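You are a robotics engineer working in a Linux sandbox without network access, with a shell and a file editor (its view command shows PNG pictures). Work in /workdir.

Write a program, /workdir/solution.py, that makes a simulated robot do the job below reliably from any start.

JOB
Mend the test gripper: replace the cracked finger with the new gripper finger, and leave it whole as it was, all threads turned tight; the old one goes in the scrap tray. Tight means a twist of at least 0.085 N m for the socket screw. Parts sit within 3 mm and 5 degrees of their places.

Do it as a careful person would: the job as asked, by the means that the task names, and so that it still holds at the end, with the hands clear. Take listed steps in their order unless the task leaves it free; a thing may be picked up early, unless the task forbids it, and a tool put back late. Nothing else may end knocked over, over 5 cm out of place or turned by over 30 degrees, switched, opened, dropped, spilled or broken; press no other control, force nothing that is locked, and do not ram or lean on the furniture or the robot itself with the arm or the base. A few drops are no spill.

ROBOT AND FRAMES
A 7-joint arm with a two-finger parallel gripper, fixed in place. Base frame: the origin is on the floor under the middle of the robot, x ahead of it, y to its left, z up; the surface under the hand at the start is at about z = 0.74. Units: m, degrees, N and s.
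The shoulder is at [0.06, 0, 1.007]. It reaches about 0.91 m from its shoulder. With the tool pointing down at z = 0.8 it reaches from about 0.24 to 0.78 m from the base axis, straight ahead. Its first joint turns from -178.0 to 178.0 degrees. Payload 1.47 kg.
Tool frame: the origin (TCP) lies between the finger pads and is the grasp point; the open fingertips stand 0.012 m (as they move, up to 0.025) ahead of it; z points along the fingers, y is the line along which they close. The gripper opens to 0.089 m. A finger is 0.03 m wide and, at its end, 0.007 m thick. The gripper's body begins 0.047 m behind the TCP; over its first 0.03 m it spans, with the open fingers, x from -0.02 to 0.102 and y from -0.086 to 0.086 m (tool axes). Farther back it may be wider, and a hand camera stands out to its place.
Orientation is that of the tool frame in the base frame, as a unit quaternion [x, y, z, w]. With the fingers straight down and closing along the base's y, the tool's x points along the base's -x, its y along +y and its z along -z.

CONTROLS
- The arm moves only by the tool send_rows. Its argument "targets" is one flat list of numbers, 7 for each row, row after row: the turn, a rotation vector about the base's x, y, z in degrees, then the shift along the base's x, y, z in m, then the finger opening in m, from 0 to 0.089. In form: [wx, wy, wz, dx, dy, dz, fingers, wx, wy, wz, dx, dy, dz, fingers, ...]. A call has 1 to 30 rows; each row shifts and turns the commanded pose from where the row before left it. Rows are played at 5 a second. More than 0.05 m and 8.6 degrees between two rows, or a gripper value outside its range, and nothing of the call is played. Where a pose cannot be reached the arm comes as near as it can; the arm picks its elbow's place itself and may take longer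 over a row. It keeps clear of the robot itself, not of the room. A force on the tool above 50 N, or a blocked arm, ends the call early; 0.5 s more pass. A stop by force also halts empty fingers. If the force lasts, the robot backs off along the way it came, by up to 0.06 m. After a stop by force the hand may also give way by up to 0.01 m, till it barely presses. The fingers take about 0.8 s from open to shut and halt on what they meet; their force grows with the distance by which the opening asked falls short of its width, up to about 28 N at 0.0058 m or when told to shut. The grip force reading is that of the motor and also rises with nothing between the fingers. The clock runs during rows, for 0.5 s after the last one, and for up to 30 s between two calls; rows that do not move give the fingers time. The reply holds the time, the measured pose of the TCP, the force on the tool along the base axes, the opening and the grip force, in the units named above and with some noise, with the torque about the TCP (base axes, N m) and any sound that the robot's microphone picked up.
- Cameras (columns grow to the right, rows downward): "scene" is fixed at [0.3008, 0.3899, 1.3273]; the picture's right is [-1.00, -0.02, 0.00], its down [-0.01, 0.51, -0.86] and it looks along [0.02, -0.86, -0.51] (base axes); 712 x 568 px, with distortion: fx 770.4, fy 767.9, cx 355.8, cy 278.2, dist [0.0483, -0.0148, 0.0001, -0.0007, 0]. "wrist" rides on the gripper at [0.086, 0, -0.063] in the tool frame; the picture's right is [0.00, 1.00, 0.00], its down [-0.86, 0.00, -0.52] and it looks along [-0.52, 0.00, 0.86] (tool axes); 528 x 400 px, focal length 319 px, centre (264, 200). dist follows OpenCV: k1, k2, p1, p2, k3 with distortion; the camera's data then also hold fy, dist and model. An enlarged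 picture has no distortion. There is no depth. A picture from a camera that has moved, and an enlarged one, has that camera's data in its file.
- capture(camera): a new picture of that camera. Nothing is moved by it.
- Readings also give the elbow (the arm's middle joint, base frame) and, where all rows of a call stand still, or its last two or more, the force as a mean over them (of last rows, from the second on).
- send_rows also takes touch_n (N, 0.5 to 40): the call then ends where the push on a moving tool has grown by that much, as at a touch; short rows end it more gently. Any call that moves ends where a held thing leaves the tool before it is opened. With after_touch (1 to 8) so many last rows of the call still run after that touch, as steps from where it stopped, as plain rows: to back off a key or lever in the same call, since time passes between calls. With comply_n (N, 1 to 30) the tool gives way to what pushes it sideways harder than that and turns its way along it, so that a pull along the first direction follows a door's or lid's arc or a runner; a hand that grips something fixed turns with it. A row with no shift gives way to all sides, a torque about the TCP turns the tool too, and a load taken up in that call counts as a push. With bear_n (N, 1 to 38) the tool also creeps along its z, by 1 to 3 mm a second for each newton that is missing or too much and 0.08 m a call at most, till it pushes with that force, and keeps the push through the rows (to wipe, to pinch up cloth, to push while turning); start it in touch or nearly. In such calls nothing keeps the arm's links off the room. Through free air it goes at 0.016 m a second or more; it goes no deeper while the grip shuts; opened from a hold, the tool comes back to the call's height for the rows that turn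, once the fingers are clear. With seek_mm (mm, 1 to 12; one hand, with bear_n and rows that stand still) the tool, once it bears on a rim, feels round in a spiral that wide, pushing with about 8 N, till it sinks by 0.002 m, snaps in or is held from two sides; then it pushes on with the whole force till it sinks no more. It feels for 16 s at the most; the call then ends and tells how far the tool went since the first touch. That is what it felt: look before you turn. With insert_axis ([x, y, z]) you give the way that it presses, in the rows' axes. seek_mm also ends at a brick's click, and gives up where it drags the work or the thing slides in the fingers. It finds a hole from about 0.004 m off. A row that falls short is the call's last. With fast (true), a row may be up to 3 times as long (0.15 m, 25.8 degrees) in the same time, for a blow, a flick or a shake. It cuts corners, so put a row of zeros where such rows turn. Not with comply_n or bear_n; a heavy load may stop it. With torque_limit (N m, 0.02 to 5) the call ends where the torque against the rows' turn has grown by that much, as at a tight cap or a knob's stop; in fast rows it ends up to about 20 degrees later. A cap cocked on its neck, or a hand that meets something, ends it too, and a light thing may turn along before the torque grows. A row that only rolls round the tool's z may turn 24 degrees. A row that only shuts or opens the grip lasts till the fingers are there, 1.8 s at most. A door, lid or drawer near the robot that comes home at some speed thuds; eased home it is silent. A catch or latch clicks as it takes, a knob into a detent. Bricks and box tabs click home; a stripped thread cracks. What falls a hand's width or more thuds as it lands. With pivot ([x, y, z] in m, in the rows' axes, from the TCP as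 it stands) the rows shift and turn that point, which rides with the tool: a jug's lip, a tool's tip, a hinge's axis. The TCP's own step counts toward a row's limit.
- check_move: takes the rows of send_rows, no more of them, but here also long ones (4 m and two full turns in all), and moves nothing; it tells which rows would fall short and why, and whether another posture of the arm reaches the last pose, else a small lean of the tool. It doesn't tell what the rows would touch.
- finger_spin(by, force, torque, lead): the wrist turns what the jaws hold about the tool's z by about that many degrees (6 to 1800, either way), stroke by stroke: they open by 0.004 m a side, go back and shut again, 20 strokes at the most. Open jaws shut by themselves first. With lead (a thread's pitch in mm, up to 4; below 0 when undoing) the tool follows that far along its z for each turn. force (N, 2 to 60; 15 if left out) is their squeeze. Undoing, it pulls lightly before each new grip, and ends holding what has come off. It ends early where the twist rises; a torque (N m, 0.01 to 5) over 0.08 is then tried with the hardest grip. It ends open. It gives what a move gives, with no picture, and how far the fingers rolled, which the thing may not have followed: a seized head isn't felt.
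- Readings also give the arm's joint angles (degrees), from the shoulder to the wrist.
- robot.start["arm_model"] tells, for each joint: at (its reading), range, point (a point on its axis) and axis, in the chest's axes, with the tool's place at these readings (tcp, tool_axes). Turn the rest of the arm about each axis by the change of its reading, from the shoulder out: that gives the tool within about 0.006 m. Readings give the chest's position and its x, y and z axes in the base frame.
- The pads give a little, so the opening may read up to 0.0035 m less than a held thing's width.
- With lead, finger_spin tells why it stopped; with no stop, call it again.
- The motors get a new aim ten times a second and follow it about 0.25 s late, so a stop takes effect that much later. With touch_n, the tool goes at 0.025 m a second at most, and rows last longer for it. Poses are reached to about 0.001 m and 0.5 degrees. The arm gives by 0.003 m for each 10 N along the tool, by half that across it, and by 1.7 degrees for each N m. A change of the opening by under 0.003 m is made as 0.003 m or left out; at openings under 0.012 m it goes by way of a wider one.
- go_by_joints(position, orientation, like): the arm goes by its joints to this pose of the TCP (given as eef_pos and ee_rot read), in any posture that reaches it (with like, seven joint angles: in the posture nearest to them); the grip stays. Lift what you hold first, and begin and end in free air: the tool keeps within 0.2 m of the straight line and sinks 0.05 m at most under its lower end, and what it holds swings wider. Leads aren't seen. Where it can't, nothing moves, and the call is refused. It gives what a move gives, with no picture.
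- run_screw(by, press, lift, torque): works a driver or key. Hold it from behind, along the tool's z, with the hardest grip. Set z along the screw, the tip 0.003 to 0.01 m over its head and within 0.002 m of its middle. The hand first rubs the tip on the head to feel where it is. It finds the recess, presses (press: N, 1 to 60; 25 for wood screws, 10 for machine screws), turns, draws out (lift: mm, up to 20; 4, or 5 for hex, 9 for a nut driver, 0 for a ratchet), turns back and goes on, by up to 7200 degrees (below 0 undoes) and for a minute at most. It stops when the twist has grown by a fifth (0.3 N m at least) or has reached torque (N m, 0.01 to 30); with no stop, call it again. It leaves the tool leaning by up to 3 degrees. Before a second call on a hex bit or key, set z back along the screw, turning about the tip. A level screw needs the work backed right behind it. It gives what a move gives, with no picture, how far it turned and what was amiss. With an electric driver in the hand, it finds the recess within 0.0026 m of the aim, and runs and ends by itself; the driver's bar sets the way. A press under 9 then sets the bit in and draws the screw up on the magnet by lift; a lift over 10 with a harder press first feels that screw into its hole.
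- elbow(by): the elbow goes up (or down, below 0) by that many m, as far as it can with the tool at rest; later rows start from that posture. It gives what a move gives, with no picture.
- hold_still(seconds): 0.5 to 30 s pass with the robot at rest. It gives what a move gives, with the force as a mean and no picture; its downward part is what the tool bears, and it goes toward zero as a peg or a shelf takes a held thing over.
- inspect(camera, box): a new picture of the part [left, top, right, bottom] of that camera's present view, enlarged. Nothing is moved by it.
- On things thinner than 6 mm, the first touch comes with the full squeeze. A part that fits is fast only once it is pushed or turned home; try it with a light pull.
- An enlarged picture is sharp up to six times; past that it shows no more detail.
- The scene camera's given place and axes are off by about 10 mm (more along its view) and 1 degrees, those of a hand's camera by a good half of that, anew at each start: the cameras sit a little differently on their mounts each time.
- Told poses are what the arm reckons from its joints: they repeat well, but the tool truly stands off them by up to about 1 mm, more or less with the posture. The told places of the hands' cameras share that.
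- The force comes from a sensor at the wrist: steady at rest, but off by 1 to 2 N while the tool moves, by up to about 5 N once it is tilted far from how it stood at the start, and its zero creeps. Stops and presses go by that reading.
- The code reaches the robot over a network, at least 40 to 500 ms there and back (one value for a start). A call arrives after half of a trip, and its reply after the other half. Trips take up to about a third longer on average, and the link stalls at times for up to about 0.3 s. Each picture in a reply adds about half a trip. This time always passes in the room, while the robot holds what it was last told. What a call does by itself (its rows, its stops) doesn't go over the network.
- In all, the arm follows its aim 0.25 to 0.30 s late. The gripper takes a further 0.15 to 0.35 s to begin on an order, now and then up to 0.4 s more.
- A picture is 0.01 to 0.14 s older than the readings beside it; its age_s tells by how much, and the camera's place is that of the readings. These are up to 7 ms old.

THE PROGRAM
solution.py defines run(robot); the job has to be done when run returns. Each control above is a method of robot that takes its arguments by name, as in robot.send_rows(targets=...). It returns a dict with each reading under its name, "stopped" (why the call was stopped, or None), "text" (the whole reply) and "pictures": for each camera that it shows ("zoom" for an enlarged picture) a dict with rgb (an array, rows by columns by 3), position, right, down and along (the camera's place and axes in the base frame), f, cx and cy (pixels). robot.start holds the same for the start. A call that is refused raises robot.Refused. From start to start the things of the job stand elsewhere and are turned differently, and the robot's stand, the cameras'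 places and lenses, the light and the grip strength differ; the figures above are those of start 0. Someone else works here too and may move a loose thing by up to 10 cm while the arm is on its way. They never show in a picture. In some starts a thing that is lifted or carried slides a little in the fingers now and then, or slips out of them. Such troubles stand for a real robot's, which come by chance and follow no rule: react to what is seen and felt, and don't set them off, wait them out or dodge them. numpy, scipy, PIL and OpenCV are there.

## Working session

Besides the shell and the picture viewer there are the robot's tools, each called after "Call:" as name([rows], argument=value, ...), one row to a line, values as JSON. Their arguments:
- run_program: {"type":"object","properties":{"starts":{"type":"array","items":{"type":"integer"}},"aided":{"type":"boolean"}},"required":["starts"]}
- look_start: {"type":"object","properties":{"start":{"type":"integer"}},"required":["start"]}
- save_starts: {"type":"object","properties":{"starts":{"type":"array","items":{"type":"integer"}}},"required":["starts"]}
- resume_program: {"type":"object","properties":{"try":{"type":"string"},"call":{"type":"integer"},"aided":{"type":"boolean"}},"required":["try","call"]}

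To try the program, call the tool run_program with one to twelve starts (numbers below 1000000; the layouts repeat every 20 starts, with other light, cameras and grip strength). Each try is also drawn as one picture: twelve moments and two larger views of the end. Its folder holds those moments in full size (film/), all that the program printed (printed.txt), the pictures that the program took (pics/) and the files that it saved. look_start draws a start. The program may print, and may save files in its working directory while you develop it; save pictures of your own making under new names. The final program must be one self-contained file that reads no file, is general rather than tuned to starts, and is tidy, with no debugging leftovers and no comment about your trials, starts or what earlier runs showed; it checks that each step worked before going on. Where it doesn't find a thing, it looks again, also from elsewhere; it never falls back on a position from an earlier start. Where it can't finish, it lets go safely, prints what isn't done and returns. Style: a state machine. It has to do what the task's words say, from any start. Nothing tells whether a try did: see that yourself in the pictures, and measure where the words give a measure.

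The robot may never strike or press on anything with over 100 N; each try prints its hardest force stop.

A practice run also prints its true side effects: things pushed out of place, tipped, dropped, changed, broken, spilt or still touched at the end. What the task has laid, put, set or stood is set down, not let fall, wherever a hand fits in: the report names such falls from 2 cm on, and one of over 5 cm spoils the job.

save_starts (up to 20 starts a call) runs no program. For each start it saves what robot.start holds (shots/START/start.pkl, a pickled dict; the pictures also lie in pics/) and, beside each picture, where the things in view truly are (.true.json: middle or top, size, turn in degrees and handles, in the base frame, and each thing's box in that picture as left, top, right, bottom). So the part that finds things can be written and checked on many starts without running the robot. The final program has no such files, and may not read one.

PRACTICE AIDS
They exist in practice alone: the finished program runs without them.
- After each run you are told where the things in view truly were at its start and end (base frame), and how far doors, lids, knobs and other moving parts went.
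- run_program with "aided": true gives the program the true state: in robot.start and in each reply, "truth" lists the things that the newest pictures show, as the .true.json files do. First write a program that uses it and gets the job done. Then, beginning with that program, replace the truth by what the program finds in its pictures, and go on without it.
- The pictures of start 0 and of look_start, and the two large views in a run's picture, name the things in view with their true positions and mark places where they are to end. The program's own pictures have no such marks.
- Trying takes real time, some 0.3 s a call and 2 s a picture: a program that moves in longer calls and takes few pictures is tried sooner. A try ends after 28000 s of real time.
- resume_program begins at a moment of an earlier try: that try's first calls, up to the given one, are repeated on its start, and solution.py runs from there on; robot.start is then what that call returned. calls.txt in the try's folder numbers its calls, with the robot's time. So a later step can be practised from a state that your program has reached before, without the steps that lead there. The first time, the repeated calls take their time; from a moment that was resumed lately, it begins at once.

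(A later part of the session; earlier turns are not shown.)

```bash
cd /workdir; wc -l src/*.py; cat src/a_head.py src/b_base.py src/g_arm.py
```

```text
    65 src/a_head.py
   128 src/b_base.py
    52 src/c_cal.py
   168 src/d_fit.py
   122 src/e_shapes.py
    70 src/f_find.py
   199 src/g_arm.py
   473 src/h_place.py
    87 src/h_zgrips.py
   164 src/i_key.py
   559 src/j_job.py
  2087 total
"""Mends the test gripper: its cracked finger is swapped for the new one.

Both screws are undone with the hex key and moved over into the new finger, the cracked finger goes into the scrap
tray, the new one is laid in its channel, and the screws are turned tight. Lengths are in m, angles in degrees.
"""
from collections import Counter, namedtuple
from functools import cache, partial
from itertools import cycle, islice, product

import cv2
import numpy as np
from scipy.optimize import least_squares
from scipy.spatial import ConvexHull
from scipy.spatial.transform import Rotation

BENCH = 0.74            # height of the bench top
BENCH_EDGE = -0.21      # how far the bench surely reaches in front of the test gripper's screws
WALL = -0.32            # how far it is surely free to their right, where a wall stands
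LEAFLET_FRONT, LEAFLET_STRIPS = 0.16, 10    # how far it is free behind them; the leaflet's foot is sought in strips
CHANNEL = 0.028         # floor of the finger's channel, over the bench
TANG = 0.010            # thickness of a finger where the screws go through it
HOLES = (-0.013, 0.013)  # where they do, along the finger
FINGER_WIDTH = 0.020
SCREW_LENGTH, HEAD, HEAD_WIDTH, SHANK_WIDTH = 0.021, 0.006, 0.010, 0.006
SOCKET = 0.0037         # how deep the key goes into a screw
PITCH = 0.001
THREAD = 1800           # a screw's turn from seated to free
KEY_LENGTH = 0.093      # from the tip to the middle of the handle
HANDLE_LENGTH, HANDLE_WIDTH, HANDLE_HEIGHT, SHAFT_WIDTH = 0.056, 0.016, 0.018, 0.005
KEY_REST = 0.006        # the tip's height when the key stands in its block
BLOCK_TOP, KEY_HOLE = 0.032, 0.026
TIGHT = 0.2             # N m, well above the twist that is asked for
OPEN, SHUT = 0.089, 0.0
FINGERTIP = 0.025       # ahead of the TCP, with the hand nearly shut
PAD = 0.015             # half the width of a pad
PLAY, SNUG = 0.015, 0.007   # how much wider than a thing the hand opens for it: as a rule, and at the least
ROOM = 0.004            # the hand keeps this far from the sides of things
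HOVER = 0.011           # a held thing stays this far over things until it is lowered by feel
BACK_OFF = 0.003
WRIST_LIMIT, WRIST_RADIUS = 170, 0.06
WRIST_BACK, STRETCH = 0.269, 0.722   # the wrist lies this far behind the TCP, and this far from the shoulder at most
SEAT = BENCH + CHANNEL + TANG + HEAD    # top of a seated screw
FREE = THREAD / 360 * PITCH             # how much higher a free one stands


class Trouble(Exception):
    """A step did not go as planned."""


class Dropped(Trouble):
    """The thing in the hand is gone."""


class Bumped(Trouble):
    """The arm has run into something."""


def first(candidates, test):
    return next((candidate for candidate in candidates if test(candidate)), None)


def sure(choice):
    if choice is None:
        raise Trouble("the hand cannot get there")
    return choice

# ---------------------------------------------------------------- geometry

UP = np.array([0.0, 0.0, 1.0])


def unit(v):
    return np.asarray(v, float) / np.linalg.norm(v)


def turn(axis, degrees):
    """Rotation matrix about an axis."""
    return Rotation.from_rotvec(unit(axis) * degrees, degrees=True).as_matrix()


def turn_between(start, end):
    """Rotation vector, in degrees, from one orientation to another."""
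    return Rotation.from_matrix(end @ start.T).as_rotvec(degrees=True)


def heading(v):
    return float(np.degrees(np.arctan2(v[1], v[0])))


def wrap(degrees, period=360.0):
    return (degrees + period / 2) % period - period / 2


def tool_down(yaw, pitch=0.0):
    """Fingers down, tool x heading along yaw; a pitch above 0 swings the fingers towards that heading."""
    return turn(UP, yaw) @ np.diag([1.0, -1.0, -1.0]) @ turn([0, 1, 0], pitch)


class Pose:
    """A place p and an orientation R; called with points of its own frame, it gives them in the outer one."""

    def __init__(self, p, R):
        self.p, self.R = np.array(p, float), np.array(R, float)

    @classmethod
    def flat(cls, p, yaw):
        return cls(p, turn(UP, yaw))

    def __call__(self, *points):
        return np.asarray(points if len(points) == 3 else points[0], float) @ self.R.T + self.p

    def __mul__(self, inner):
        return Pose(self(inner.p), self.R @ inner.R)

    def inverse(self):
        return Pose(-self.p @ self.R, self.R.T)

    def local(self, points):
        return (np.asarray(points, float) - self.p) @ self.R

    def shifted(self, by):
        return Pose(self.p + by, self.R)

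    def nudged(self, six):
        """Turned (radians) and shifted in its own axes."""
        return self * Pose(six[3:6], Rotation.from_rotvec(six[:3]).as_matrix())

    @property
    def yaw(self):
        return heading(self.R[:, 0])


def holding(point, ahead, yaw, pitch=0.0):
    """The tool's pose that brings a point of the tool frame to a point of the room."""
    R = tool_down(yaw, pitch)
    return Pose(point - R @ ahead, R)


class View:
    """A picture with its camera."""

    def __init__(self, picture, mount_error=np.zeros(6)):
        self.rgb = np.ascontiguousarray(picture["rgb"]).astype(np.float32)
        self.f = float(picture["f"])
        self.centre = np.array([picture["cx"], picture["cy"]], float)
        axes = np.column_stack([picture["right"], picture["down"], picture["along"]])
        self.told = Pose(picture["position"], Rotation.from_matrix(axes).as_matrix())
        self.pose = self.told.nudged(mount_error)
        self.screens = []       # solids that hide what is behind them
        self.earlier = None     # an earlier view from the same place

    def project(self, points):
        q = self.pose.local(points)
        return q[..., :2] / np.maximum(q[..., 2:], 1e-3) * self.f + self.centre

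    def ray(self, pixels):
        q = (np.asarray(pixels, float) - self.centre) / self.f
        return np.concatenate([q, np.ones(q.shape[:-1] + (1,))], -1) @ self.pose.R.T

    def on_level(self, pixels, z):
        ray = self.ray(pixels)
        return self.pose.p + ray * (z - self.pose.p[2]) / ray[..., 2:]

    def shows(self, points):
        """Which points lie in the picture, and not behind a screen."""
        pixels = self.project(points)
        inside = np.all((pixels > 3) & (pixels < np.array(self.rgb.shape[1::-1]) - 4), axis=-1)
        for part in self.screens:
            inside &= ~part.hides(points, self.pose.p)
        return inside

    def sample(self, points, image=None):
        return sample(self.rgb if image is None else image, self.project(points))


def sample(image, pixels):
    """Values of an image at a two-dimensional array of pixels."""
    pixels = pixels.astype(np.float32)
    return cv2.remap(image, pixels[..., 0], pixels[..., 1], cv2.INTER_LINEAR, borderMode=cv2.BORDER_CONSTANT)


def level_grid(frame, half, step):
    """Points on a frame's xy plane, laid out as a picture: columns along its x, rows along its y."""
    x, y = (np.arange(-round(h / step), round(h / step) + 1) * step for h in half)
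    return frame(np.stack(np.broadcast_arrays(x[None, :], y[:, None], 0.0), -1))


def grey(rgb):
    return rgb @ np.float32([0.3, 0.5, 0.2])


def blur(image, sigma):
    return cv2.GaussianBlur(image, (0, 0), sigma)

# ---------------------------------------------------------------- the arm and its camera

class Arm:
    """Moves the tool. Raises when a move ends in a way that was not asked for."""

    def __init__(self, robot):
        self.robot, start, model = robot, robot.start, robot.start["arm_model"]
        chest = Pose(start["chest position"], np.transpose(start["chest axes"]))
        self.joints = list(zip(chest(np.array(model["point"])), np.array(model["axis"]) @ chest.R.T, model["at"]))
        self.limits = np.transpose(model["range"])
        self.shoulder = np.array([*self.joints[0][0][:2], self.joints[1][0][2]])
        self.home = chest * Pose(model["tcp"], Rotation.from_matrix(np.transpose(model["tool_axes"])).as_matrix())
        self.opening = min(OPEN, start["finger_gap"])
        self.held_width = None
        self.gearing = 1.0      # the tool's turn for each degree of the wrist; the elbow makes up the rest
        self.note(start)

    def note(self, reply, aim=None):
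        """Takes in a reply. Rows start from the commanded pose, so that is kept track of beside the measured one."""
        self.pose = Pose(reply["eef_pos"], Rotation.from_quat(reply["ee_rot"]).as_matrix())
        self.gap, self.torque, self.elbow = reply["finger_gap"], reply["wrist_torque"], np.array(reply["elbow"])
        self.upper_arm, self.wrist = reply["joint angles"][2], reply["joint angles"][6]
        if aim is None or np.linalg.norm(aim.p - self.pose.p) > 0.0015:
            self.aim = self.pose
        else:
            halfway = Rotation.from_rotvec(turn_between(aim.R, self.pose.R) / 2, degrees=True).as_matrix()
            self.aim = Pose((aim.p + self.pose.p) / 2, halfway @ aim.R)

    def play(self, steps, **options):
        """Plays steps of (turn, shift); tells whether a stop that was asked for ended them."""
        if len(steps) > 30:
            return self.play(steps[:30], **options) or self.play(steps[30:], **options)
        targets = [float(value) for spin, shift in steps for value in (*spin, *shift, self.opening)]
        reply, aim = self.robot.send_rows(targets=targets, **options), self.aim
        for spin, shift in steps:
            aim = Pose(aim.p + shift, Rotation.from_rotvec(spin, degrees=True).as_matrix() @ aim.R)
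        stop = reply["stopped"] or ""
        self.note(reply, None if stop or "bear_n" in options else aim)
        if self.held_width and ("left the tool" in stop or self.gap < self.held_width - 0.0035):
            raise Dropped("it slipped out of the fingers")
        if "out of reach" in reply["text"]:
            raise Trouble("a pose was out of reach")
        if stop and "asked" not in stop:
            raise Bumped(stop)
        return bool(stop)

    def bearing(self, point):
        return heading(np.asarray(point) - self.shoulder)

    def within_reach(self, pose):
        """A pose, drawn in towards the robot if the arm is too short for it."""
        wrist = pose(0, 0, -WRIST_BACK) - self.shoulder
        outward, beyond = unit(wrist * [1, 1, 0]), np.hypot(*wrist[:2]) - np.sqrt(STRETCH ** 2 - wrist[2] ** 2)
        if beyond < -0.04:
            return pose
        nearer = (pose.shifted(-by * outward) for by in max(0.0, beyond) + np.arange(0, 0.05, 0.004))
        return first(nearer, lambda pose: self.posture(pose.shifted(0.002 * outward)) is not None) or pose

    def path(self, start, goal, step):
        """Poses along a straight line, one for each row; the wrist turns the way that keeps it in its range."""
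        swing = wrap(goal.yaw - start.yaw)
        if abs(swing) > 8:
            before, after = self.bearing(start.p), self.bearing(goal.p)
            wound = self.wrist if start is self.aim else 0
            swing = wrap(after - before) - wrap(after - goal.yaw) + wound + wrap(before - start.yaw - wound)
        lean = turn(UP, -start.yaw) @ start.R
        tilt = turn_between(lean, turn(UP, -goal.yaw) @ goal.R)
        rows = max(np.linalg.norm(goal.p - start.p) / step, (abs(swing) + np.linalg.norm(tilt)) / 7.5, 1)
        poses = [Pose(start.p + share * (goal.p - start.p), turn(UP, start.yaw + share * swing)
                      @ Rotation.from_rotvec(share * tilt, degrees=True).as_matrix() @ lean)
                 for share in np.linspace(0, 1, int(np.ceil(rows)) + 1)]
        return [self.within_reach(pose) for pose in poses]

    def move(self, *goals, step=0.03, touch=None):
        """Goes straight from pose to pose; with touch (N), tells whether it met something on the way."""
        poses = [self.aim]
        for goal in goals:
            poses += self.path(poses[-1], goal, step)[1:]
        steps = [(turn_between(a.R, b.R), b.p - a.p) for a, b in zip(poses, poses[1:])]
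        return self.play(steps, **({"touch_n": touch} if touch else {}))

    def shift(self, by, step=0.02, touch=None):
        return self.move(self.aim.shifted(by), step=step, touch=touch)

    def probe(self, aside, down):
        """Steps aside, goes down to a touch, and backs off it."""
        rows, still = int(down / 0.003) + 1, np.zeros(3)
        steps = [(still, aside)] + [(still, -down / rows * UP)] * rows + [(still, BACK_OFF * UP)]
        return self.play(steps, touch_n=3, after_touch=1)

    def settle(self, goal, point=(0, 0, 0)):
        """Goes to a pose nearby, bringing a point of the tool frame as exactly as the joints' steps allow."""
        self.move(goal, step=0.02)
        for _ in range(4):
            miss = (goal(point) - self.pose(point)) * [1, 1, 0]
            if np.linalg.norm(miss) < 0.0005:
                break
            self.shift(0.7 * miss)

    def twist(self, degrees, per_row, **options):
        """Turns about the vertical, anticlockwise from above; rows over 8 degrees need an upright tool."""
        rows, wrist = int(np.ceil(abs(degrees) / per_row)) or 1, self.wrist
        axis = UP if per_row <= 8 else -self.aim.R[:, 2]
        stopped = self.play([(axis * degrees / rows, np.zeros(3))] * rows, **options)
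        if abs(self.wrist - wrist) > 140 and not stopped:
            self.gearing = float(np.clip(abs(degrees / (self.wrist - wrist)), 1, 1.08))
        return stopped

    def wrist_room(self, sense):
        """How far the tool can still turn, anticlockwise (+1) or clockwise (-1)."""
        return (WRIST_LIMIT + sense * self.wrist) * self.gearing

    def sides(self):
        """Left (+1) and right (-1), first the side to which the hand is turned."""
        return sorted((1, -1), key=lambda side: side * self.wrist)

    def grip(self, width):
        """Shuts the hand; tells whether it then holds something of that width."""
        self.opening = SHUT
        self.play([(np.zeros(3), np.zeros(3))])
        self.held_width = width if -0.003 < self.gap - width < 0.002 else None
        return self.held_width is not None

    def open(self, opening):
        self.opening, self.held_width = opening, None
        if abs(self.gap - opening) > 0.003:
            self.play([(np.zeros(3), np.zeros(3))])

    def raise_elbow(self):
        """Brings the elbow back up if it has wandered to the side; the tool stays."""
        side = unit(np.cross(UP, self.pose(0, 0, -WRIST_BACK) - self.shoulder))
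        if abs((self.elbow - self.shoulder) @ side) > 0.05:
            self.note(self.robot.elbow(by=0.3))

    def unwind(self, goal):
        """Goes to a pose high over the bench, ending with the elbow up and the forearm untwisted."""
        self.play([(np.zeros(3), (goal.p - self.aim.p) / 20)] * 20)
        bearing = self.bearing(goal.p)
        like = [bearing, 0.0, 0.0, 105.0, 0.0, 75.0, wrap(bearing - goal.yaw)]
        self.note(self.robot.go_by_joints(position=goal.p.tolist(), like=like,
                                          orientation=Rotation.from_matrix(goal.R).as_quat().tolist()))

    def posture(self, goal):
        """Joint angles that reach a pose with the elbow up, or None."""
        bearing = self.bearing(goal.p)
        angles = np.array([bearing, 10, 0, 115, 0, 55, wrap(bearing - goal.yaw)])
        ease = np.array([1, 1, 0.1, 1, 1, 1, 1])
        for _ in range(25):
            link, axes = Pose(np.zeros(3), np.eye(3)), []
            for (point, axis, zero), angle in zip(self.joints, angles):
                axes.append((link(point), link.R @ axis))
                swing = turn(axis, angle - zero)
                link = link * Pose(point - swing @ point, swing)
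            tool = link * self.home
            miss = np.r_[goal.p - tool.p, 0.3 * np.radians(turn_between(tool.R, goal.R))]
            if np.linalg.norm(miss) < 0.0005:
                return angles
            slopes = np.column_stack([np.r_[np.cross(axis, tool.p - point), 0.3 * axis] for point, axis in axes]) * ease
            change = np.degrees(slopes.T @ np.linalg.solve(slopes @ slopes.T + 1e-4 * np.eye(6), miss)) * ease
            angles = np.clip(angles + change * min(1, 25 / np.abs(change).max()), *self.limits)
        return None

    def reaches(self, *goals):
        """Whether the poses can be taken with some reach to spare and the wrist well away from lying straight."""
        for goal in goals:
            angles = self.posture(goal.shifted(turn(UP, self.bearing(goal.p)) @ [0.006, 0, 0]))
            if angles is None or angles[5] < 10 or abs(angles[4]) > 75 or abs(angles[6]) > WRIST_LIMIT - 1:
                return False
        return True


class Eye:
    """The hand's camera."""

    def __init__(self, robot, arm):
        self.robot, self.arm = robot, arm
        self.whole = View(robot.start["pictures"]["wrist"])
        self.mount = arm.pose.inverse() * self.whole.told
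        self.error = np.zeros(6)

    @property
    def pose(self):
        return (self.arm.pose * self.mount).nudged(self.error)

    def look(self, at=None, width=None):
        """A new view: the whole picture, or an enlarged one that spans `width` at a point."""
        if at is None:
            picture = self.robot.capture(camera="wrist")["pictures"]["wrist"]
        else:
            self.whole.pose = self.pose
            full = np.array(self.whole.rgb.shape[1::-1])
            size = full * np.clip(width / self.whole.pose.local(at)[2] * self.whole.f / full[0], 1 / 6, 0.95)
            corner = np.clip(self.whole.project(at) - size / 2, 0, full - size)
            frame = [int(value) for value in (*corner, *(corner + size))]
            picture = self.robot.inspect(camera="wrist", box=frame)["pictures"]["zoom"]
        view = View(picture, self.error)
        view.screens = [Part(None, self.arm.pose(corners)) for corners in hand_shape(self.arm.gap)[:6]]
        return view
```

```bash
cd /workdir; cat src/h_place.py src/h_zgrips.py
```

```text
# ---------------------------------------------------------------- the things on the bench

# Spots round a hole at which a tip feels for it, the nearest first.
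HOPS = [np.zeros(3)] + [radius * turn(UP, angle)[0] for radius, start in ((0.0016, 0), (0.0028, 30), (0.0034, 0))
                        for angle in start + np.array([0, 180, 60, 240, 120, 300])]


class Thing:
    """A thing with its looks, its pose as last known, and a word for where it is."""

    def __init__(self, name, place, shape, marks=None, fall=None, bulk=None):
        self.name, self.place, self.shape, self.marks, self.fall = name, place, shape, marks, fall
        self.bulk = bulk        # the room that it takes up, if that is less than its shape shows
        self.pose = None
        self.fell_at = None     # where to start searching for it, if that pose no longer holds
        self.tried = []         # where it has been searched for since it was last held
        self.fumbles = 0

    def lose(self, fell_at=None):
        self.place, self.fell_at = "unknown", fell_at

    @property
    def corners(self):
        return np.concatenate([part.corners for part in self.shape])

    def solids(self, pose):
        return [Part(None, pose(part.corners)) for part in self.bulk or self.shape if part.walls is not None]

    def lying(self, point, yaw, roll):
        """Its pose when it lies rolled about its x axis, with its middle over a point and its foot level with that."""
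        R = turn(UP, yaw) @ turn([1, 0, 0], roll)
        middle = R @ (self.corners.min(0) + self.corners.max(0)) / 2
        return Pose(point - [*middle[:2], (self.corners @ R[2]).min()], R)


def cloud(boxes):
    """Points all over the faces of the box that bounds each set of corners."""
    points = []
    for low, high in ((corners.min(0), corners.max(0)) for corners in boxes):
        grid = box(*(np.linspace(a, b, int((b - a) / 0.005) + 2) for a, b in zip(low, high)))
        points.append(grid[np.any((grid == low) | (grid == high), axis=1)])
    return np.concatenate(points)


def along_sight(eye, pose, z):
    """A pose moved along the line on which it is seen, to where it has a given z."""
    return Pose(eye + (pose.p - eye) * (z - eye[2]) / (pose.p - eye)[2], pose.R)


class Skyline:
    """How high things reach over each square millimetre of the bench, with some room round them."""

    def __init__(self, things, room=ROOM):
        self.middle, heights = things[0].pose.p[:2], np.full((1000, 1000), BENCH, np.float32)
        solids = [thing.pose(part.corners) for thing in things for part in thing.bulk or thing.shape]
        for corners in sorted(solids, key=lambda corners: corners[:, 2].max()):
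            cv2.fillConvexPoly(heights, cv2.convexHull(self.cells(corners)), float(corners[:, 2].max()))
        disc = cv2.getStructuringElement(cv2.MORPH_ELLIPSE, (2 * round(room * 1000) + 1,) * 2)
        self.heights = cv2.dilate(heights, disc)

    def cells(self, points):
        return np.int32((points[:, :2] - self.middle) * 1000 + 500.5)

    def headroom(self, points):
        columns, rows = np.clip(self.cells(points), 0, 999).T
        return float(np.min(points[:, 2] - self.heights[rows, columns]))


class Workplace:
    """What is known of the bench, with the moves and looks that all steps share."""

    def __init__(self, robot):
        self.robot = robot
        self.arm = Arm(robot)
        self.eye = Eye(robot, self.arm)
        self.gripper = Thing("the test gripper", "bench", gripper_shape(), GRIPPER_MARKS)
        self.leaflet = Thing("the leaflet", "bench", leaflet_shape([LEAFLET_FRONT] * LEAFLET_STRIPS))
        self.tray = Thing("the scrap tray", "bench", tray_shape(), TRAY_MARKS, bulk=tray_bulk())
        self.block = Thing("the key's block", "bench", block_shape(), BLOCK_MARKS)
        self.key = Thing("the hex key", "block", key_shape(), fall=KEY_FALL)
        self.old = Thing("the cracked finger", "channel", finger_shape(None), fall=FINGER_FALL)
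        self.new = Thing("the new finger", "bench", finger_shape("blue"), FINGER_MARKS, FINGER_FALL)
        self.screws = {x: Thing(f"the {side} screw", "seated", screw_shape(), fall=SCREW_FALL)
                       for x, side in zip(HOLES, ("front", "rear"))}
        self.things = [self.gripper, self.leaflet, self.tray, self.block, self.key, self.old, self.new,
                       *self.screws.values()]
        self.held = None        # the thing in the hand
        self.hold = None        # its pose in the tool frame
        self.misses = 0         # how many steps in a row have failed with that hold
        self.earlier = [None, None]

    @property
    def frame(self):
        return self.gripper.pose

    @property
    def seat(self):
        """A finger's pose in the channel."""
        return self.frame.shifted(CHANNEL * UP)

    def others(self, *but):
        return [thing for thing in self.things if thing.pose is not None and thing not in (self.held, *but)]

    def screws_that_are(self, *places):
        return [x for x, screw in self.screws.items() if screw.place in places]

    # ---- moving

    def past_wall(self, pose, points):
        """How far the wrist, or some points of the tool frame, would come too near the wall."""
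        wrist = self.frame.local(pose(0, 0, -WRIST_BACK))[1] - WRIST_RADIUS
        return max(0.0, WALL - min(wrist, self.frame.local(pose(points))[:, 1].min()))

    def fitting(self, opening, *but, room=ROOM):
        """A test of whether the arm reaches some poses with the hand clear of all things but some."""
        def clear(pose):
            return skyline.headroom(pose(hand)) > -0.002 and not self.past_wall(pose, hand)

        skyline, hand = Skyline(self.others(*but), room), cloud(hand_shape(opening))
        return lambda *poses: all(map(clear, poses)) and self.arm.reaches(*poses)

    def access(self, thing):
        """A sieve for grips (pose, width) on a thing: it yields those that the hand gets to, with the play it has."""
        fitting = cache(lambda opening, room: self.fitting(opening, thing, room=room))
        return lambda grips: ((pose, width, play) for play, room in ((PLAY, ROOM), (SNUG, ROOM / 2))
                              for pose, width in grips if fitting(width + play, room)(pose, pose.shifted(0.04 * UP)))

    def route(self, goal):
        """Poses that lead to a goal: straight, or by way of an upright tool if the wrist cannot follow that."""
        start = self.arm.aim
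        poses = self.arm.path(start, goal, 0.02)
        if max(start.R[2, 2], goal.R[2, 2]) > -0.97 and not self.arm.reaches(*poses[1:-1:2]):
            ways = [start, *(Pose(pose.p, tool_down(pose.yaw)) for pose in (start, goal)), goal]
            poses = [pose for a, b in zip(ways, ways[1:]) for pose in self.arm.path(a, b, 0.02)]
        return poses

    def travel(self, goal):
        """Goes to a pose in free air, lifting the hand and what it holds over whatever is in between."""
        skyline, points = Skyline(self.others()), cloud(hand_shape(self.arm.gap))
        if self.held:
            points = np.r_[points, self.hold(cloud([part.corners for part in self.held.shape]))]
        poses = [pose.shifted(self.past_wall(pose, points) * self.frame.R[:, 1]) for pose in self.route(goal)]
        lifts = np.array([max(0.0, HOVER - 0.001 - skyline.headroom(pose(points))) for pose in poses])
        heights = np.array([pose.p[2] for pose in poses]) + lifts
        heights = np.maximum.reduce([heights, np.r_[heights[1:], 0] * (np.r_[lifts[1:], 0] > 0),
                                     np.r_[0, heights[:-1]] * (np.r_[0, lifts[:-1]] > 0)])
        heights = np.minimum(np.maximum.accumulate(heights), np.maximum.accumulate(heights[::-1])[::-1])
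        self.arm.move(*(Pose([*pose.p[:2], z], pose.R) for pose, z in zip(poses, heights)), goal)
        if not self.held:
            self.arm.raise_elbow()

    def spread(self, opening):
        """Sets the empty hand's opening, first rising if there is no room for that."""
        lack = HOVER - Skyline(self.others()).headroom(self.arm.pose(cloud(hand_shape(opening))))
        if lack > 0.003:
            self.arm.shift(lack * UP)
        self.arm.open(opening)

    def tool_for(self, pose):
        """Where the tool has to be for the held thing to take a pose."""
        return pose * self.hold.inverse()

    def held_pose(self):
        return self.arm.pose * self.hold

    def grasp(self, thing, width):
        """Shuts the hand on a thing; the pads bring it to their middle and square it up."""
        opening = self.arm.opening
        if not self.arm.grip(width):
            thing.lose()
            self.arm.open(opening)
            raise Trouble(f"the fingers did not get hold of {thing.name}")
        hold, middle = self.arm.pose.inverse() * thing.pose, thing.corners[:, 2].max() / 2 * UP
        across = max(np.r_[hold.R.T, -hold.R.T], key=lambda axis: axis[1])
        squared = Rotation.from_rotvec(np.cross(across, [0, 1, 0])).as_matrix() @ hold.R
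        self.hold = Pose(hold(middle) * [1, 0, 1] - squared @ middle, squared)
        self.held, self.misses = thing, 0
        thing.place, thing.fumbles, thing.tried = "hand", 0, []

    def take(self, thing, grip, width, play=PLAY):
        """Comes down on a thing by feel and grasps it."""
        thing.fumbles += 1
        self.spread(width + play)
        self.travel(grip.shifted(0.04 * UP))
        self.arm.settle(grip.shifted(0.02 * UP))
        if self.arm.move(grip, step=0.004, touch=4) and self.arm.pose.p[2] > grip.p[2] + 0.005:
            thing.lose()
            self.arm.shift(0.02 * UP)
            raise Trouble(f"the fingers met something on their way to {thing.name}")
        self.grasp(thing, width)

    def lift(self, height, stuck="unknown"):
        """Lifts the held thing by feel. If it does not come, it is left, and its place is named so."""
        thing = self.held
        if self.arm.shift(height * UP, step=0.005, touch=9):
            self.release(thing.pose)
            thing.place = stuck
            raise Trouble(f"{thing.name} is stuck")

    def let_go(self, pose, opening):
        """Opens the hand on the held thing, which should then have some pose."""
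        thing, self.held = self.held, None
        thing.pose = pose
        thing.lose()
        self.arm.open(opening)

    def release(self, pose):
        self.let_go(pose, self.arm.gap + SNUG)
        self.arm.shift(-0.05 * self.arm.pose.R[:, 2])

    def lay(self, pose, rest=None):
        """Lowers the held thing by feel towards a pose, and lets go."""
        self.travel(self.tool_for(pose.shifted(0.02 * UP)))
        self.arm.shift(-0.035 * UP, step=0.003, touch=3)
        self.release(rest or pose)

    def settle(self, pose):
        self.arm.settle(self.tool_for(pose), self.hold.p)

    def probe(self, pose, under):
        """Lowers the held thing towards a pose and up to `under` below it; gives the height at which it touched."""
        way = pose.p - self.held_pose().p
        self.arm.probe(way * [1, 1, 0], under - way[2])
        return self.held_pose().p[2] - BACK_OFF - pose.p[2]

    def sink(self, mouth, depth, hops):
        """Lowers the held thing's tip into a hole, feeling round if it lands beside it; tells whether it went in.

        If it did not, the touches have at least shown how far the tip stands out of the hand.
        """
        self.settle(mouth.shifted(HOVER * UP))
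        along, landed = turn(UP, self.arm.pose.yaw), 0.0
        for hop in HOPS[:hops]:
            level = self.probe(mouth.shifted(along @ hop), depth + 0.002)
            if level < max(-0.0025, landed - 0.006):
                return True
            landed = level
        self.hold = self.arm.pose.inverse() * self.held_pose().shifted(-landed * UP)
        return False

    def free_spots(self, thing, good=lambda rest: True):
        """Some free places nearby where a thing would lie `good`, each as (point, heading, roll)."""
        def free(rest):
            ground = rest(body) * [1, 1, 0] + (BENCH + 0.001) * UP
            return self.on_bench(ground) and skyline.headroom(ground) > 0 and good(rest)

        skyline, fall = Skyline(self.others(thing)), thing.fall
        body = cloud([np.r_[thing.corners - fall.margin, thing.corners + fall.margin]])
        near = self.arm.pose.p if thing.place in ("hand", "slipped") else thing.pose.p
        points = [self.frame(x, y, 0) for x in np.arange(-0.17, 0.05, 0.03) for y in np.arange(-0.23, 0.2, 0.03)]
        spots = product(sorted(points, key=lambda point: np.linalg.norm(point - near)),
                        self.frame.yaw + np.arange(-180, 180, 30), {rest for _, rest in fall.layings})
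        return list(islice((spot for spot in spots if free(thing.lying(*spot))), 100))

    def laying(self, thing, hold, width, spots):
        """A thing's poses when let go and at rest, on the first of some spots where a hold allows that, or None."""
        fits, hand = self.fitting(width + SNUG, thing), np.concatenate(hand_shape(width))
        for roll, rest_roll in thing.fall.layings:
            if (thing.lying(0.004 * UP, 0, roll) * hold.inverse())(hand)[:, 2].min() > 0:
                for point, yaw, _ in (spot for spot in spots if spot[2] == rest_roll):
                    pose = thing.lying(point, yaw, roll)
                    if fits(*(pose.shifted(z * UP) * hold.inverse() for z in (0.004, 0.04))):
                        return pose, thing.lying(point, yaw, rest_roll)
        return None

    # ---- looking

    def look(self, at=None, width=None):
        """A view in which the held thing counts as part of the hand."""
        view = self.eye.look(at, width)
        if self.held:
            view.screens += self.held.solids(self.held_pose())
        return view

    def overview(self):
        """Two views of the whole work area."""
        if not self.held:
            self.spread(OPEN)
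        views = []
        for side, earlier in zip((0.03, -0.14), self.earlier):
            self.travel(Pose(self.frame(-0.05, side, 0.31), tool_down(self.frame.yaw, 28)))
            views.append(self.look())
            views[-1].earlier = earlier
        return views

    def glance(self):
        """Looks over the bench, to find again what has been moved and to tell later what has changed."""
        self.earlier = [None, None]
        self.earlier = views = self.overview()
        for thing in (self.tray, self.block, self.new):
            if thing.place == "bench" and self.fit_flat(views, thing.shape, thing.pose, 0.003)[1] < 0.55:
                self.find(thing, views)

    def on_bench(self, points):
        return np.all(self.frame.local(points)[:, :2] > (BENCH_EDGE, WALL))

    def beside(self, points):
        """Which points lie off the test gripper's plate."""
        return np.any(np.abs(self.frame.local(points)[..., :2] - [0.014, 0.034]) > [0.12, 0.08], axis=-1)

    def find(self, thing, views):
        """Searches views for a thing that stands on the bench."""
        with_key = thing is self.block and self.key.place == "block"
        marks = thing.marks + STOWED_KEY_MARKS * with_key
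        rough, score = search(views, marks, self.frame.p, 0.32, 0.0025, 360, self.beside)
        if score < 0.5:
            raise Trouble(f"{thing.name} is not to be seen")
        ways = [rough, Pose.flat(rough.p, rough.yaw + 180)] if thing is self.block and not with_key else [rough]
        thing.pose, _ = max((self.fit_flat(views, thing.shape, way, 0.005) for way in ways), key=lambda fit: fit[1])
        if with_key:
            self.key.pose = self.key_at_rest()

    def see_leaflet(self, views):
        """Finds the leaflet's foot: where the bare bench ends behind the test gripper and the key's block."""
        grid = level_grid(Pose(self.frame(LEAFLET_FRONT + 0.03, 0, 0), self.frame.R), (0.03, 0.3), 0.003)
        bare = sum(view.sample(grid, colour_maps(view)["bench"]) for view in views) + 0.05
        fronts = [LEAFLET_FRONT + 0.003 * min(map(run_end, strip)) for strip in np.array_split(bare, LEAFLET_STRIPS)]
        self.leaflet.shape = leaflet_shape(np.maximum(fronts, self.frame.local(self.block.pose.p)[0] + 0.06))

    def key_at_rest(self):
        yaw = self.frame.yaw + wrap(self.block.pose.yaw + 90 - self.frame.yaw, 180)
        return Pose.flat(self.block.pose(KEY_HOLE, 0, KEY_REST), yaw)

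    @staticmethod
    def fit_flat(views, shape, guess, reach):
        return fit_shape(views, shape, lambda x: guess.nudged([0, 0, x[0], x[1], x[2], 0]), 3, reach)

    def confirm(self, thing, middle, width, measure=True):
        """Looks at a thing from close by. If it is not where it was, it is searched for and the step starts anew."""
        pose, share = self.fit_flat([self.look(thing.pose(middle), width)], thing.shape, thing.pose, 0.004)
        if share < (0.55 if measure else 0.3):
            self.find(thing, self.overview())
            raise Trouble(f"{thing.name} was not where it had been")
        if measure:
            thing.pose = pose

    def view_from(self, side, point, width):
        """A close view of a point, from the left (+1) or the right (-1)."""
        angles = ((60, 0), (40, 0), (70, 20), (40, 20), (20, 0), (20, 30), (10, 45), (-10, 0))
        stances = (holding(point, ahead, self.arm.bearing(point) + side * yaw, pitch)
                   for ahead in ((0.01, 0, 0.13), (0.01, 0, 0.19), (0.01, 0.06, 0.15)) for yaw, pitch in angles)
        self.travel(sure(first(stances, self.fitting(OPEN))))
        return self.look(point, width)

    def borne(self, thing, margin):
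        """A test of whether a thing could rest in a pose, neither floating nor sunk into the bench."""
        skyline, body = Skyline(self.others(thing)), cloud([part.corners for part in thing.shape])
        return lambda pose: skyline.headroom(pose(body)) < margin and pose(thing.corners)[:, 2].min() > BENCH - margin

    def spot(self, thing):
        """Searches the bench for a fallen thing, first near where it was lost; gives poses that it may have there."""
        def allowed(points):
            apart = [np.linalg.norm(points[..., :2] - point[:2], axis=-1) > 0.012 for point in barred]
            in_tray = np.all(np.abs(self.tray.pose.local(points)[..., :2]) < (0.085, 0.06), axis=-1)
            return np.all(apart + [~in_tray | (thing is not self.key)], axis=0)

        views, fall, borne = self.overview(), thing.fall, self.borne(thing, 0.016)
        misleading = {self.key: self.tray.solids(self.tray.pose), self.old: self.old.solids(self.seat)}
        for view in views:
            view.screens += misleading.get(thing, [])
        if thing.marks and not thing.tried:
            upright, score = search(views, thing.marks, self.frame.p, 0.32, 0.0025, 360, self.beside)
            if score > 0.6:
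                return [upright]
        barred = thing.tried + [self.new.pose(x, 0, 0) for x in self.screws_that_are("new finger")]
        if fall is SCREW_FALL:
            barred += [self.frame(x, 0, 0) for x in HOLES]
            barred += [other.pose(fall.middle) for other in self.others(thing) if other.fall is fall]
        turns = [turn(UP, yaw) @ turn([0, 1, 0], tilt) @ turn([1, 0, 0], roll)
                 for yaw, tilt, roll in product(fall.yaws, fall.tilts, fall.rolls)]
        patches = [(z, ringed(fall.colour, fall.half, 0.007, z))
                   for z in np.arange(0.006, 0.13 if thing is self.key else 0.065, 0.008)]
        for radius in (0.09, 0.3):
            finds = [(*search(views, marks, thing.fell_at, radius, 0.0025, 180, allowed), z) for z, marks in patches]
            for patch, score, z in sorted(finds, key=lambda find: find[2] - find[1]):
                poses = list(filter(borne, (patch * Pose(z * UP - R @ fall.middle, R) for R in turns)))
                if score > 0.55 and poses:
                    return poses
        thing.fell_at, thing.tried = None, []
        raise Trouble(f"{thing.name} is not to be seen")

    def locate(self, thing):
        """Measures a thing in whatever pose: where it should be, or else wherever it shows on the bench."""
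        fall, fallen = thing.fall, thing.fell_at is not None
        starts = self.spot(thing) if fallen else [thing.pose]
        point = starts[0](fall.middle)
        thing.tried += [point] * fallen
        self.spread(OPEN)
        views = [self.view_from(side, point, fall.span) for side in self.arm.sides()]
        for view, other in product(views, self.others(thing, self.leaflet)):
            view.screens += other.solids(other.pose)
        parts = [Part(part.look or "steel", part.corners) for part in thing.shape]
        rounds = 6 if fallen or fall is not SCREW_FALL else 2
        pose, share = fit_freely(views, parts, starts, rounds, self.borne(thing, 0.006))
        if share < (0.7 if fallen else 0.6):
            thing.lose(thing.fell_at if fallen else point)
            raise Trouble(f"{thing.name} is not where it seemed to be")
        thing.pose = pose

    # ---- measuring the key, and what the hand holds

    def fit_held(self, views, starts, stiffness, reach):
        """Fits the held thing from some holds on. It can slide along the pads: x and z, weighed by their stiffness."""
        prior = np.array([0.5, 0.02, 0.5, stiffness[0], 0.5, stiffness[1]])
        places = [lambda x, start=start: self.arm.pose.nudged(x) * start for start in starts]
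        pose, share = fit_best(views, self.held.shape, places, 6, reach, lambda x: prior * x)
        if share < 0.4:
            raise Trouble(f"{self.held.name} cannot be made out in the hand")
        return self.arm.pose.inverse() * pose

    def slid(self, slides):
        """The hold after each of some slides (x, z, turn)."""
        return [Pose([x, 0, z], turn([0, 1, 0], angle)) * self.hold for x, z, angle in slides]

    def match_handle(self, view, holds):
        """Takes on the hold that a view shows, of some that bring the key's handle ever farther up in the picture."""
        edge = [0.0268 * np.sign(self.hold.R[0, 0]), 0, KEY_LENGTH - 0.0078]
        redness = cue(view.sample(self.arm.pose([[hold([edge])[0] for hold in holds]])), "red")[0]
        hold = holds[run_end(redness - 0.5)]
        if np.linalg.norm(hold([edge]) - self.hold([edge])) > 0.002:
            self.hold = hold

    def see_key_lean(self):
        """Measures how the held key leans in the jaws while a socket keeps its tip in place."""
        leans = [turn([0, 1, 0], angle) for angle in np.arange(20, -20, -0.1)]
        self.match_handle(self.eye.look(), [Pose(self.hold.p, lean @ self.hold.R) for lean in leans])

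    def see_held_key(self):
        """Measures the held key against a plain background: first its handle, then the end of its dark shaft."""
        view, down = self.eye.look(), -self.arm.pose.R[2]
        self.match_handle(view, [self.hold.shifted(slide * down) for slide in np.arange(-0.015, 0.035, 0.0001)])
        handle = Pose(self.hold(0, 0, KEY_LENGTH), np.eye(3))
        holds = [Pose(handle.p, turn([0, 1, 0], angle)) * handle.inverse() * self.hold
                 for angle in np.arange(-20, 20, 0.1)]
        tips = np.array([hold.p for hold in holds]) + np.array([[[0, y, 0]] for y in (0, -0.006, 0.006)])
        dark = cue(view.sample(self.arm.pose(tips)), "dark")
        shaft = np.clip(dark[0] - dark[1:].max(0), 0, 0.4)
        hold = holds[40 + np.correlate(shaft, np.repeat([1, -1], 40)).argmax()]
        self.hold = self.fit_held([view, self.eye.look(self.arm.pose(hold.p), 0.05)], [hold], (2, 2), 0.002)

    def see_standing_key(self, tip, sunk):
        """Measures how the key stands whose tip is sunk into something at a known point."""
        def fit(leans):
            places = [lambda x, lean=lean: upright.nudged([*(x[:2] + lean), x[2], 0, 0, x[3]]) for lean in leans]
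            return fit_best(views, shape, places, 4, 0.004, lambda x: 2 * x[3:])

        views, upright = [self.eye.look()], Pose.flat(tip, self.key.pose.yaw)
        shape = self.key.shape + [Part(None, prism(0.006, (-0.002, sunk + 0.004), 8))]
        pose, share = fit([(0, 0)])
        if share < 0.7:
            pose, share = fit(product(np.linspace(-0.3, 0.3, 11), repeat=2))
        if share < 0.55:
            self.key.lose(tip)
            raise Trouble("the key does not stand where it was left")
        self.key.pose = Pose(tip, pose.R)
        return self.key.pose

    def gauge_key(self, yaw):
        """Finds the held key's tip by a look, and by a touch on the finger between the screws."""
        skyline, disc = Skyline(self.others()), prism(0.012, [0.001], 8)
        grounds = [self.frame(x, y, 0) for y in (-0.068, -0.09) for x in (0, 0.025, -0.025, 0.05, -0.05, 0.075)]
        ground = max(grounds, key=lambda point: skyline.headroom(point + disc) > 0)
        sight = self.tool_for(Pose.flat(np.zeros(3), yaw))(self.eye.mount.p)
        self.travel(self.tool_for(Pose.flat(ground + sight * 0.068 / sight[2], yaw)))
        self.see_held_key()
        spot = Pose.flat(self.frame(0, 0, CHANNEL + TANG), yaw)
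        self.travel(self.tool_for(spot.shifted((HEAD + FREE + HOVER) * UP)))
        self.arm.shift(-(HEAD + FREE + 2 * HOVER) * UP, step=0.003, touch=3)
        tip = self.held_pose()
        slide = tip.p[2] - spot.p[2]
        tip = tip.shifted(-slide * UP) if slide > 0.0025 else along_sight(self.eye.pose.p, tip, spot.p[2])
        self.hold = self.arm.pose.inverse() * tip

# ---------------------------------------------------------------- ways of holding things

KEY_GRIP = Pose([0, 0, KEY_LENGTH], np.diag([1.0, -1.0, -1.0]))    # the usual hold: tool frame in the key's frame
SCREW_GRIPS = dict(zip(HOLES, (-0.003, 0.002)))     # where along the pads each screw is held, clear of its neighbours
ANY_PITCH = (0, 20, 45, -20)


def standing(pose, degrees):
    return pose.R[2, 2] > np.cos(np.radians(degrees))


def levelled(rod, up=UP):
    """The pose of a screw or the key, rolled about its own axis so that its x axis is level."""
    x = np.cross(rod.R[:, 2], up) + 0.01 * rod.R[:, 0]
    return Pose(rod.p, np.column_stack([unit(x), np.cross(rod.R[:, 2], unit(x)), rod.R[:, 2]]))


def key_grip(key, flip=0, pitch=0):
    """The tool's pose for holding the key by its handle."""
    return key * KEY_GRIP * Pose(np.zeros(3), turn(UP, flip) @ turn([0, 1, 0], pitch))


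def handle_grips(key, yaw):
    """All such poses, the upright ones first, and of those the one that heads nearest to yaw."""
    flips = sorted((0, 180), key=lambda flip: abs(wrap(key.yaw + flip - yaw)))
    return [key_grip(key, flip, pitch) for pitch in (0, 10, 15, 20, 25, -10) for flip in flips]


def finger_grip(finger, x=-0.041, flip=0, pitch=0):
    """The tool's pose for holding a finger by its sides, high enough to clear the channel's walls."""
    tips = finger(x, 0, 0.01) + (PAD * abs(np.sin(np.radians(pitch))) - (0.003 if x < -0.027 else 0.006)) * UP
    return holding(tips, (0, 0, FINGERTIP), finger.yaw + flip, pitch)


def screw_grip(finger, x):
    """The tool's pose for holding a screw that stands free in a finger's hole."""
    return holding(finger(x, 0, TANG + 0.0012), (SCREW_GRIPS[x], 0, FINGERTIP), finger.yaw)


def pinches(points, yaws, width, inset, pitches=ANY_PITCH):
    """Grips (pose, width) on some points, `inset` from the pads' edges. Pitched pads use their lower corner."""
    return [(holding(point, (x, 0, FINGERTIP - inset), yaw + flip, pitch), width) for pitch in pitches
            for x in ((0, inset - PAD, PAD - inset) if pitch == 0 else [np.sign(pitch) * (inset - PAD)])
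            for point, yaw, flip in product(points, yaws, (0, 180))]


def finger_grips(finger):
    spots = (-0.041, -0.01, 0.012) if abs(finger.R[2, 2]) > 0.7 else (-0.041, -0.055, -0.03)
    return [(finger_grip(finger, x, flip, pitch), FINGER_WIDTH)
            for pitch, x, flip in product((0, 15, 30), spots, (0, 180))]


def raising_key_grips(key):
    """Grips with which the key can be stood up."""
    if standing(key, 45):
        return [(pose, HANDLE_WIDTH) for pose in handle_grips(key, 0)]
    return pinches([key(0, 0, 0.054)], [key.yaw + 90], SHAFT_WIDTH, 0.005, (45, 55, 35))


def moving_key_grips(key):
    """Grips with which the key can at least be moved: on its shaft, and along and across its handle."""
    def off_the_neck(grip):
        x, _, z = grip[0].local(key(0, 0, KEY_LENGTH - 0.021))
        return abs(x) > PAD + 0.003 or z > FINGERTIP + 0.005

    shaft = [key(0, 0, z) for z in (0.05, 0.058, 0.04, 0.03, 0.02, 0.01, 0.004)]
    ends = [key(x, 0, KEY_LENGTH) for x in (-0.024, 0.024)]
    return (list(filter(off_the_neck, pinches(shaft, [key.yaw + 90], SHAFT_WIDTH, 0.005)))
            + pinches([key(0, 0, KEY_LENGTH)], [key.yaw + 90], HANDLE_LENGTH, 0.008)
            + pinches(ends, [key.yaw], HANDLE_HEIGHT, 0.006, [0])[:4] * int(abs(key.R[2, 2]) < 0.4))


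def raising_screw_grips(screw):
    """Grips with which a screw can be stood up."""
    head = screw(0, 0, SCREW_LENGTH - HEAD / 4)
    if standing(screw, 20):
        return pinches([head], range(0, 180, 15), HEAD_WIDTH, 0.005, [0])[:24]
    return pinches([head], [screw.yaw + 90], HEAD_WIDTH, 0.004, (65, 60))


def moving_screw_grips(screw):
    """Grips with which a screw can at least be moved: across it, or from end to end."""
    if abs(screw.R[2, 2]) > 0.9:
        return pinches([screw(0, 0, 0.005)], range(0, 180, 30), SHANK_WIDTH, 0.005)
    return (pinches([screw(0, 0, SCREW_LENGTH - HEAD / 2)], [screw.yaw + 90], HEAD_WIDTH, 0.004)
            + pinches([screw(0, 0, SCREW_LENGTH / 2)], [screw.yaw], SCREW_LENGTH, 0.0035, (0, 15, -15)))
```

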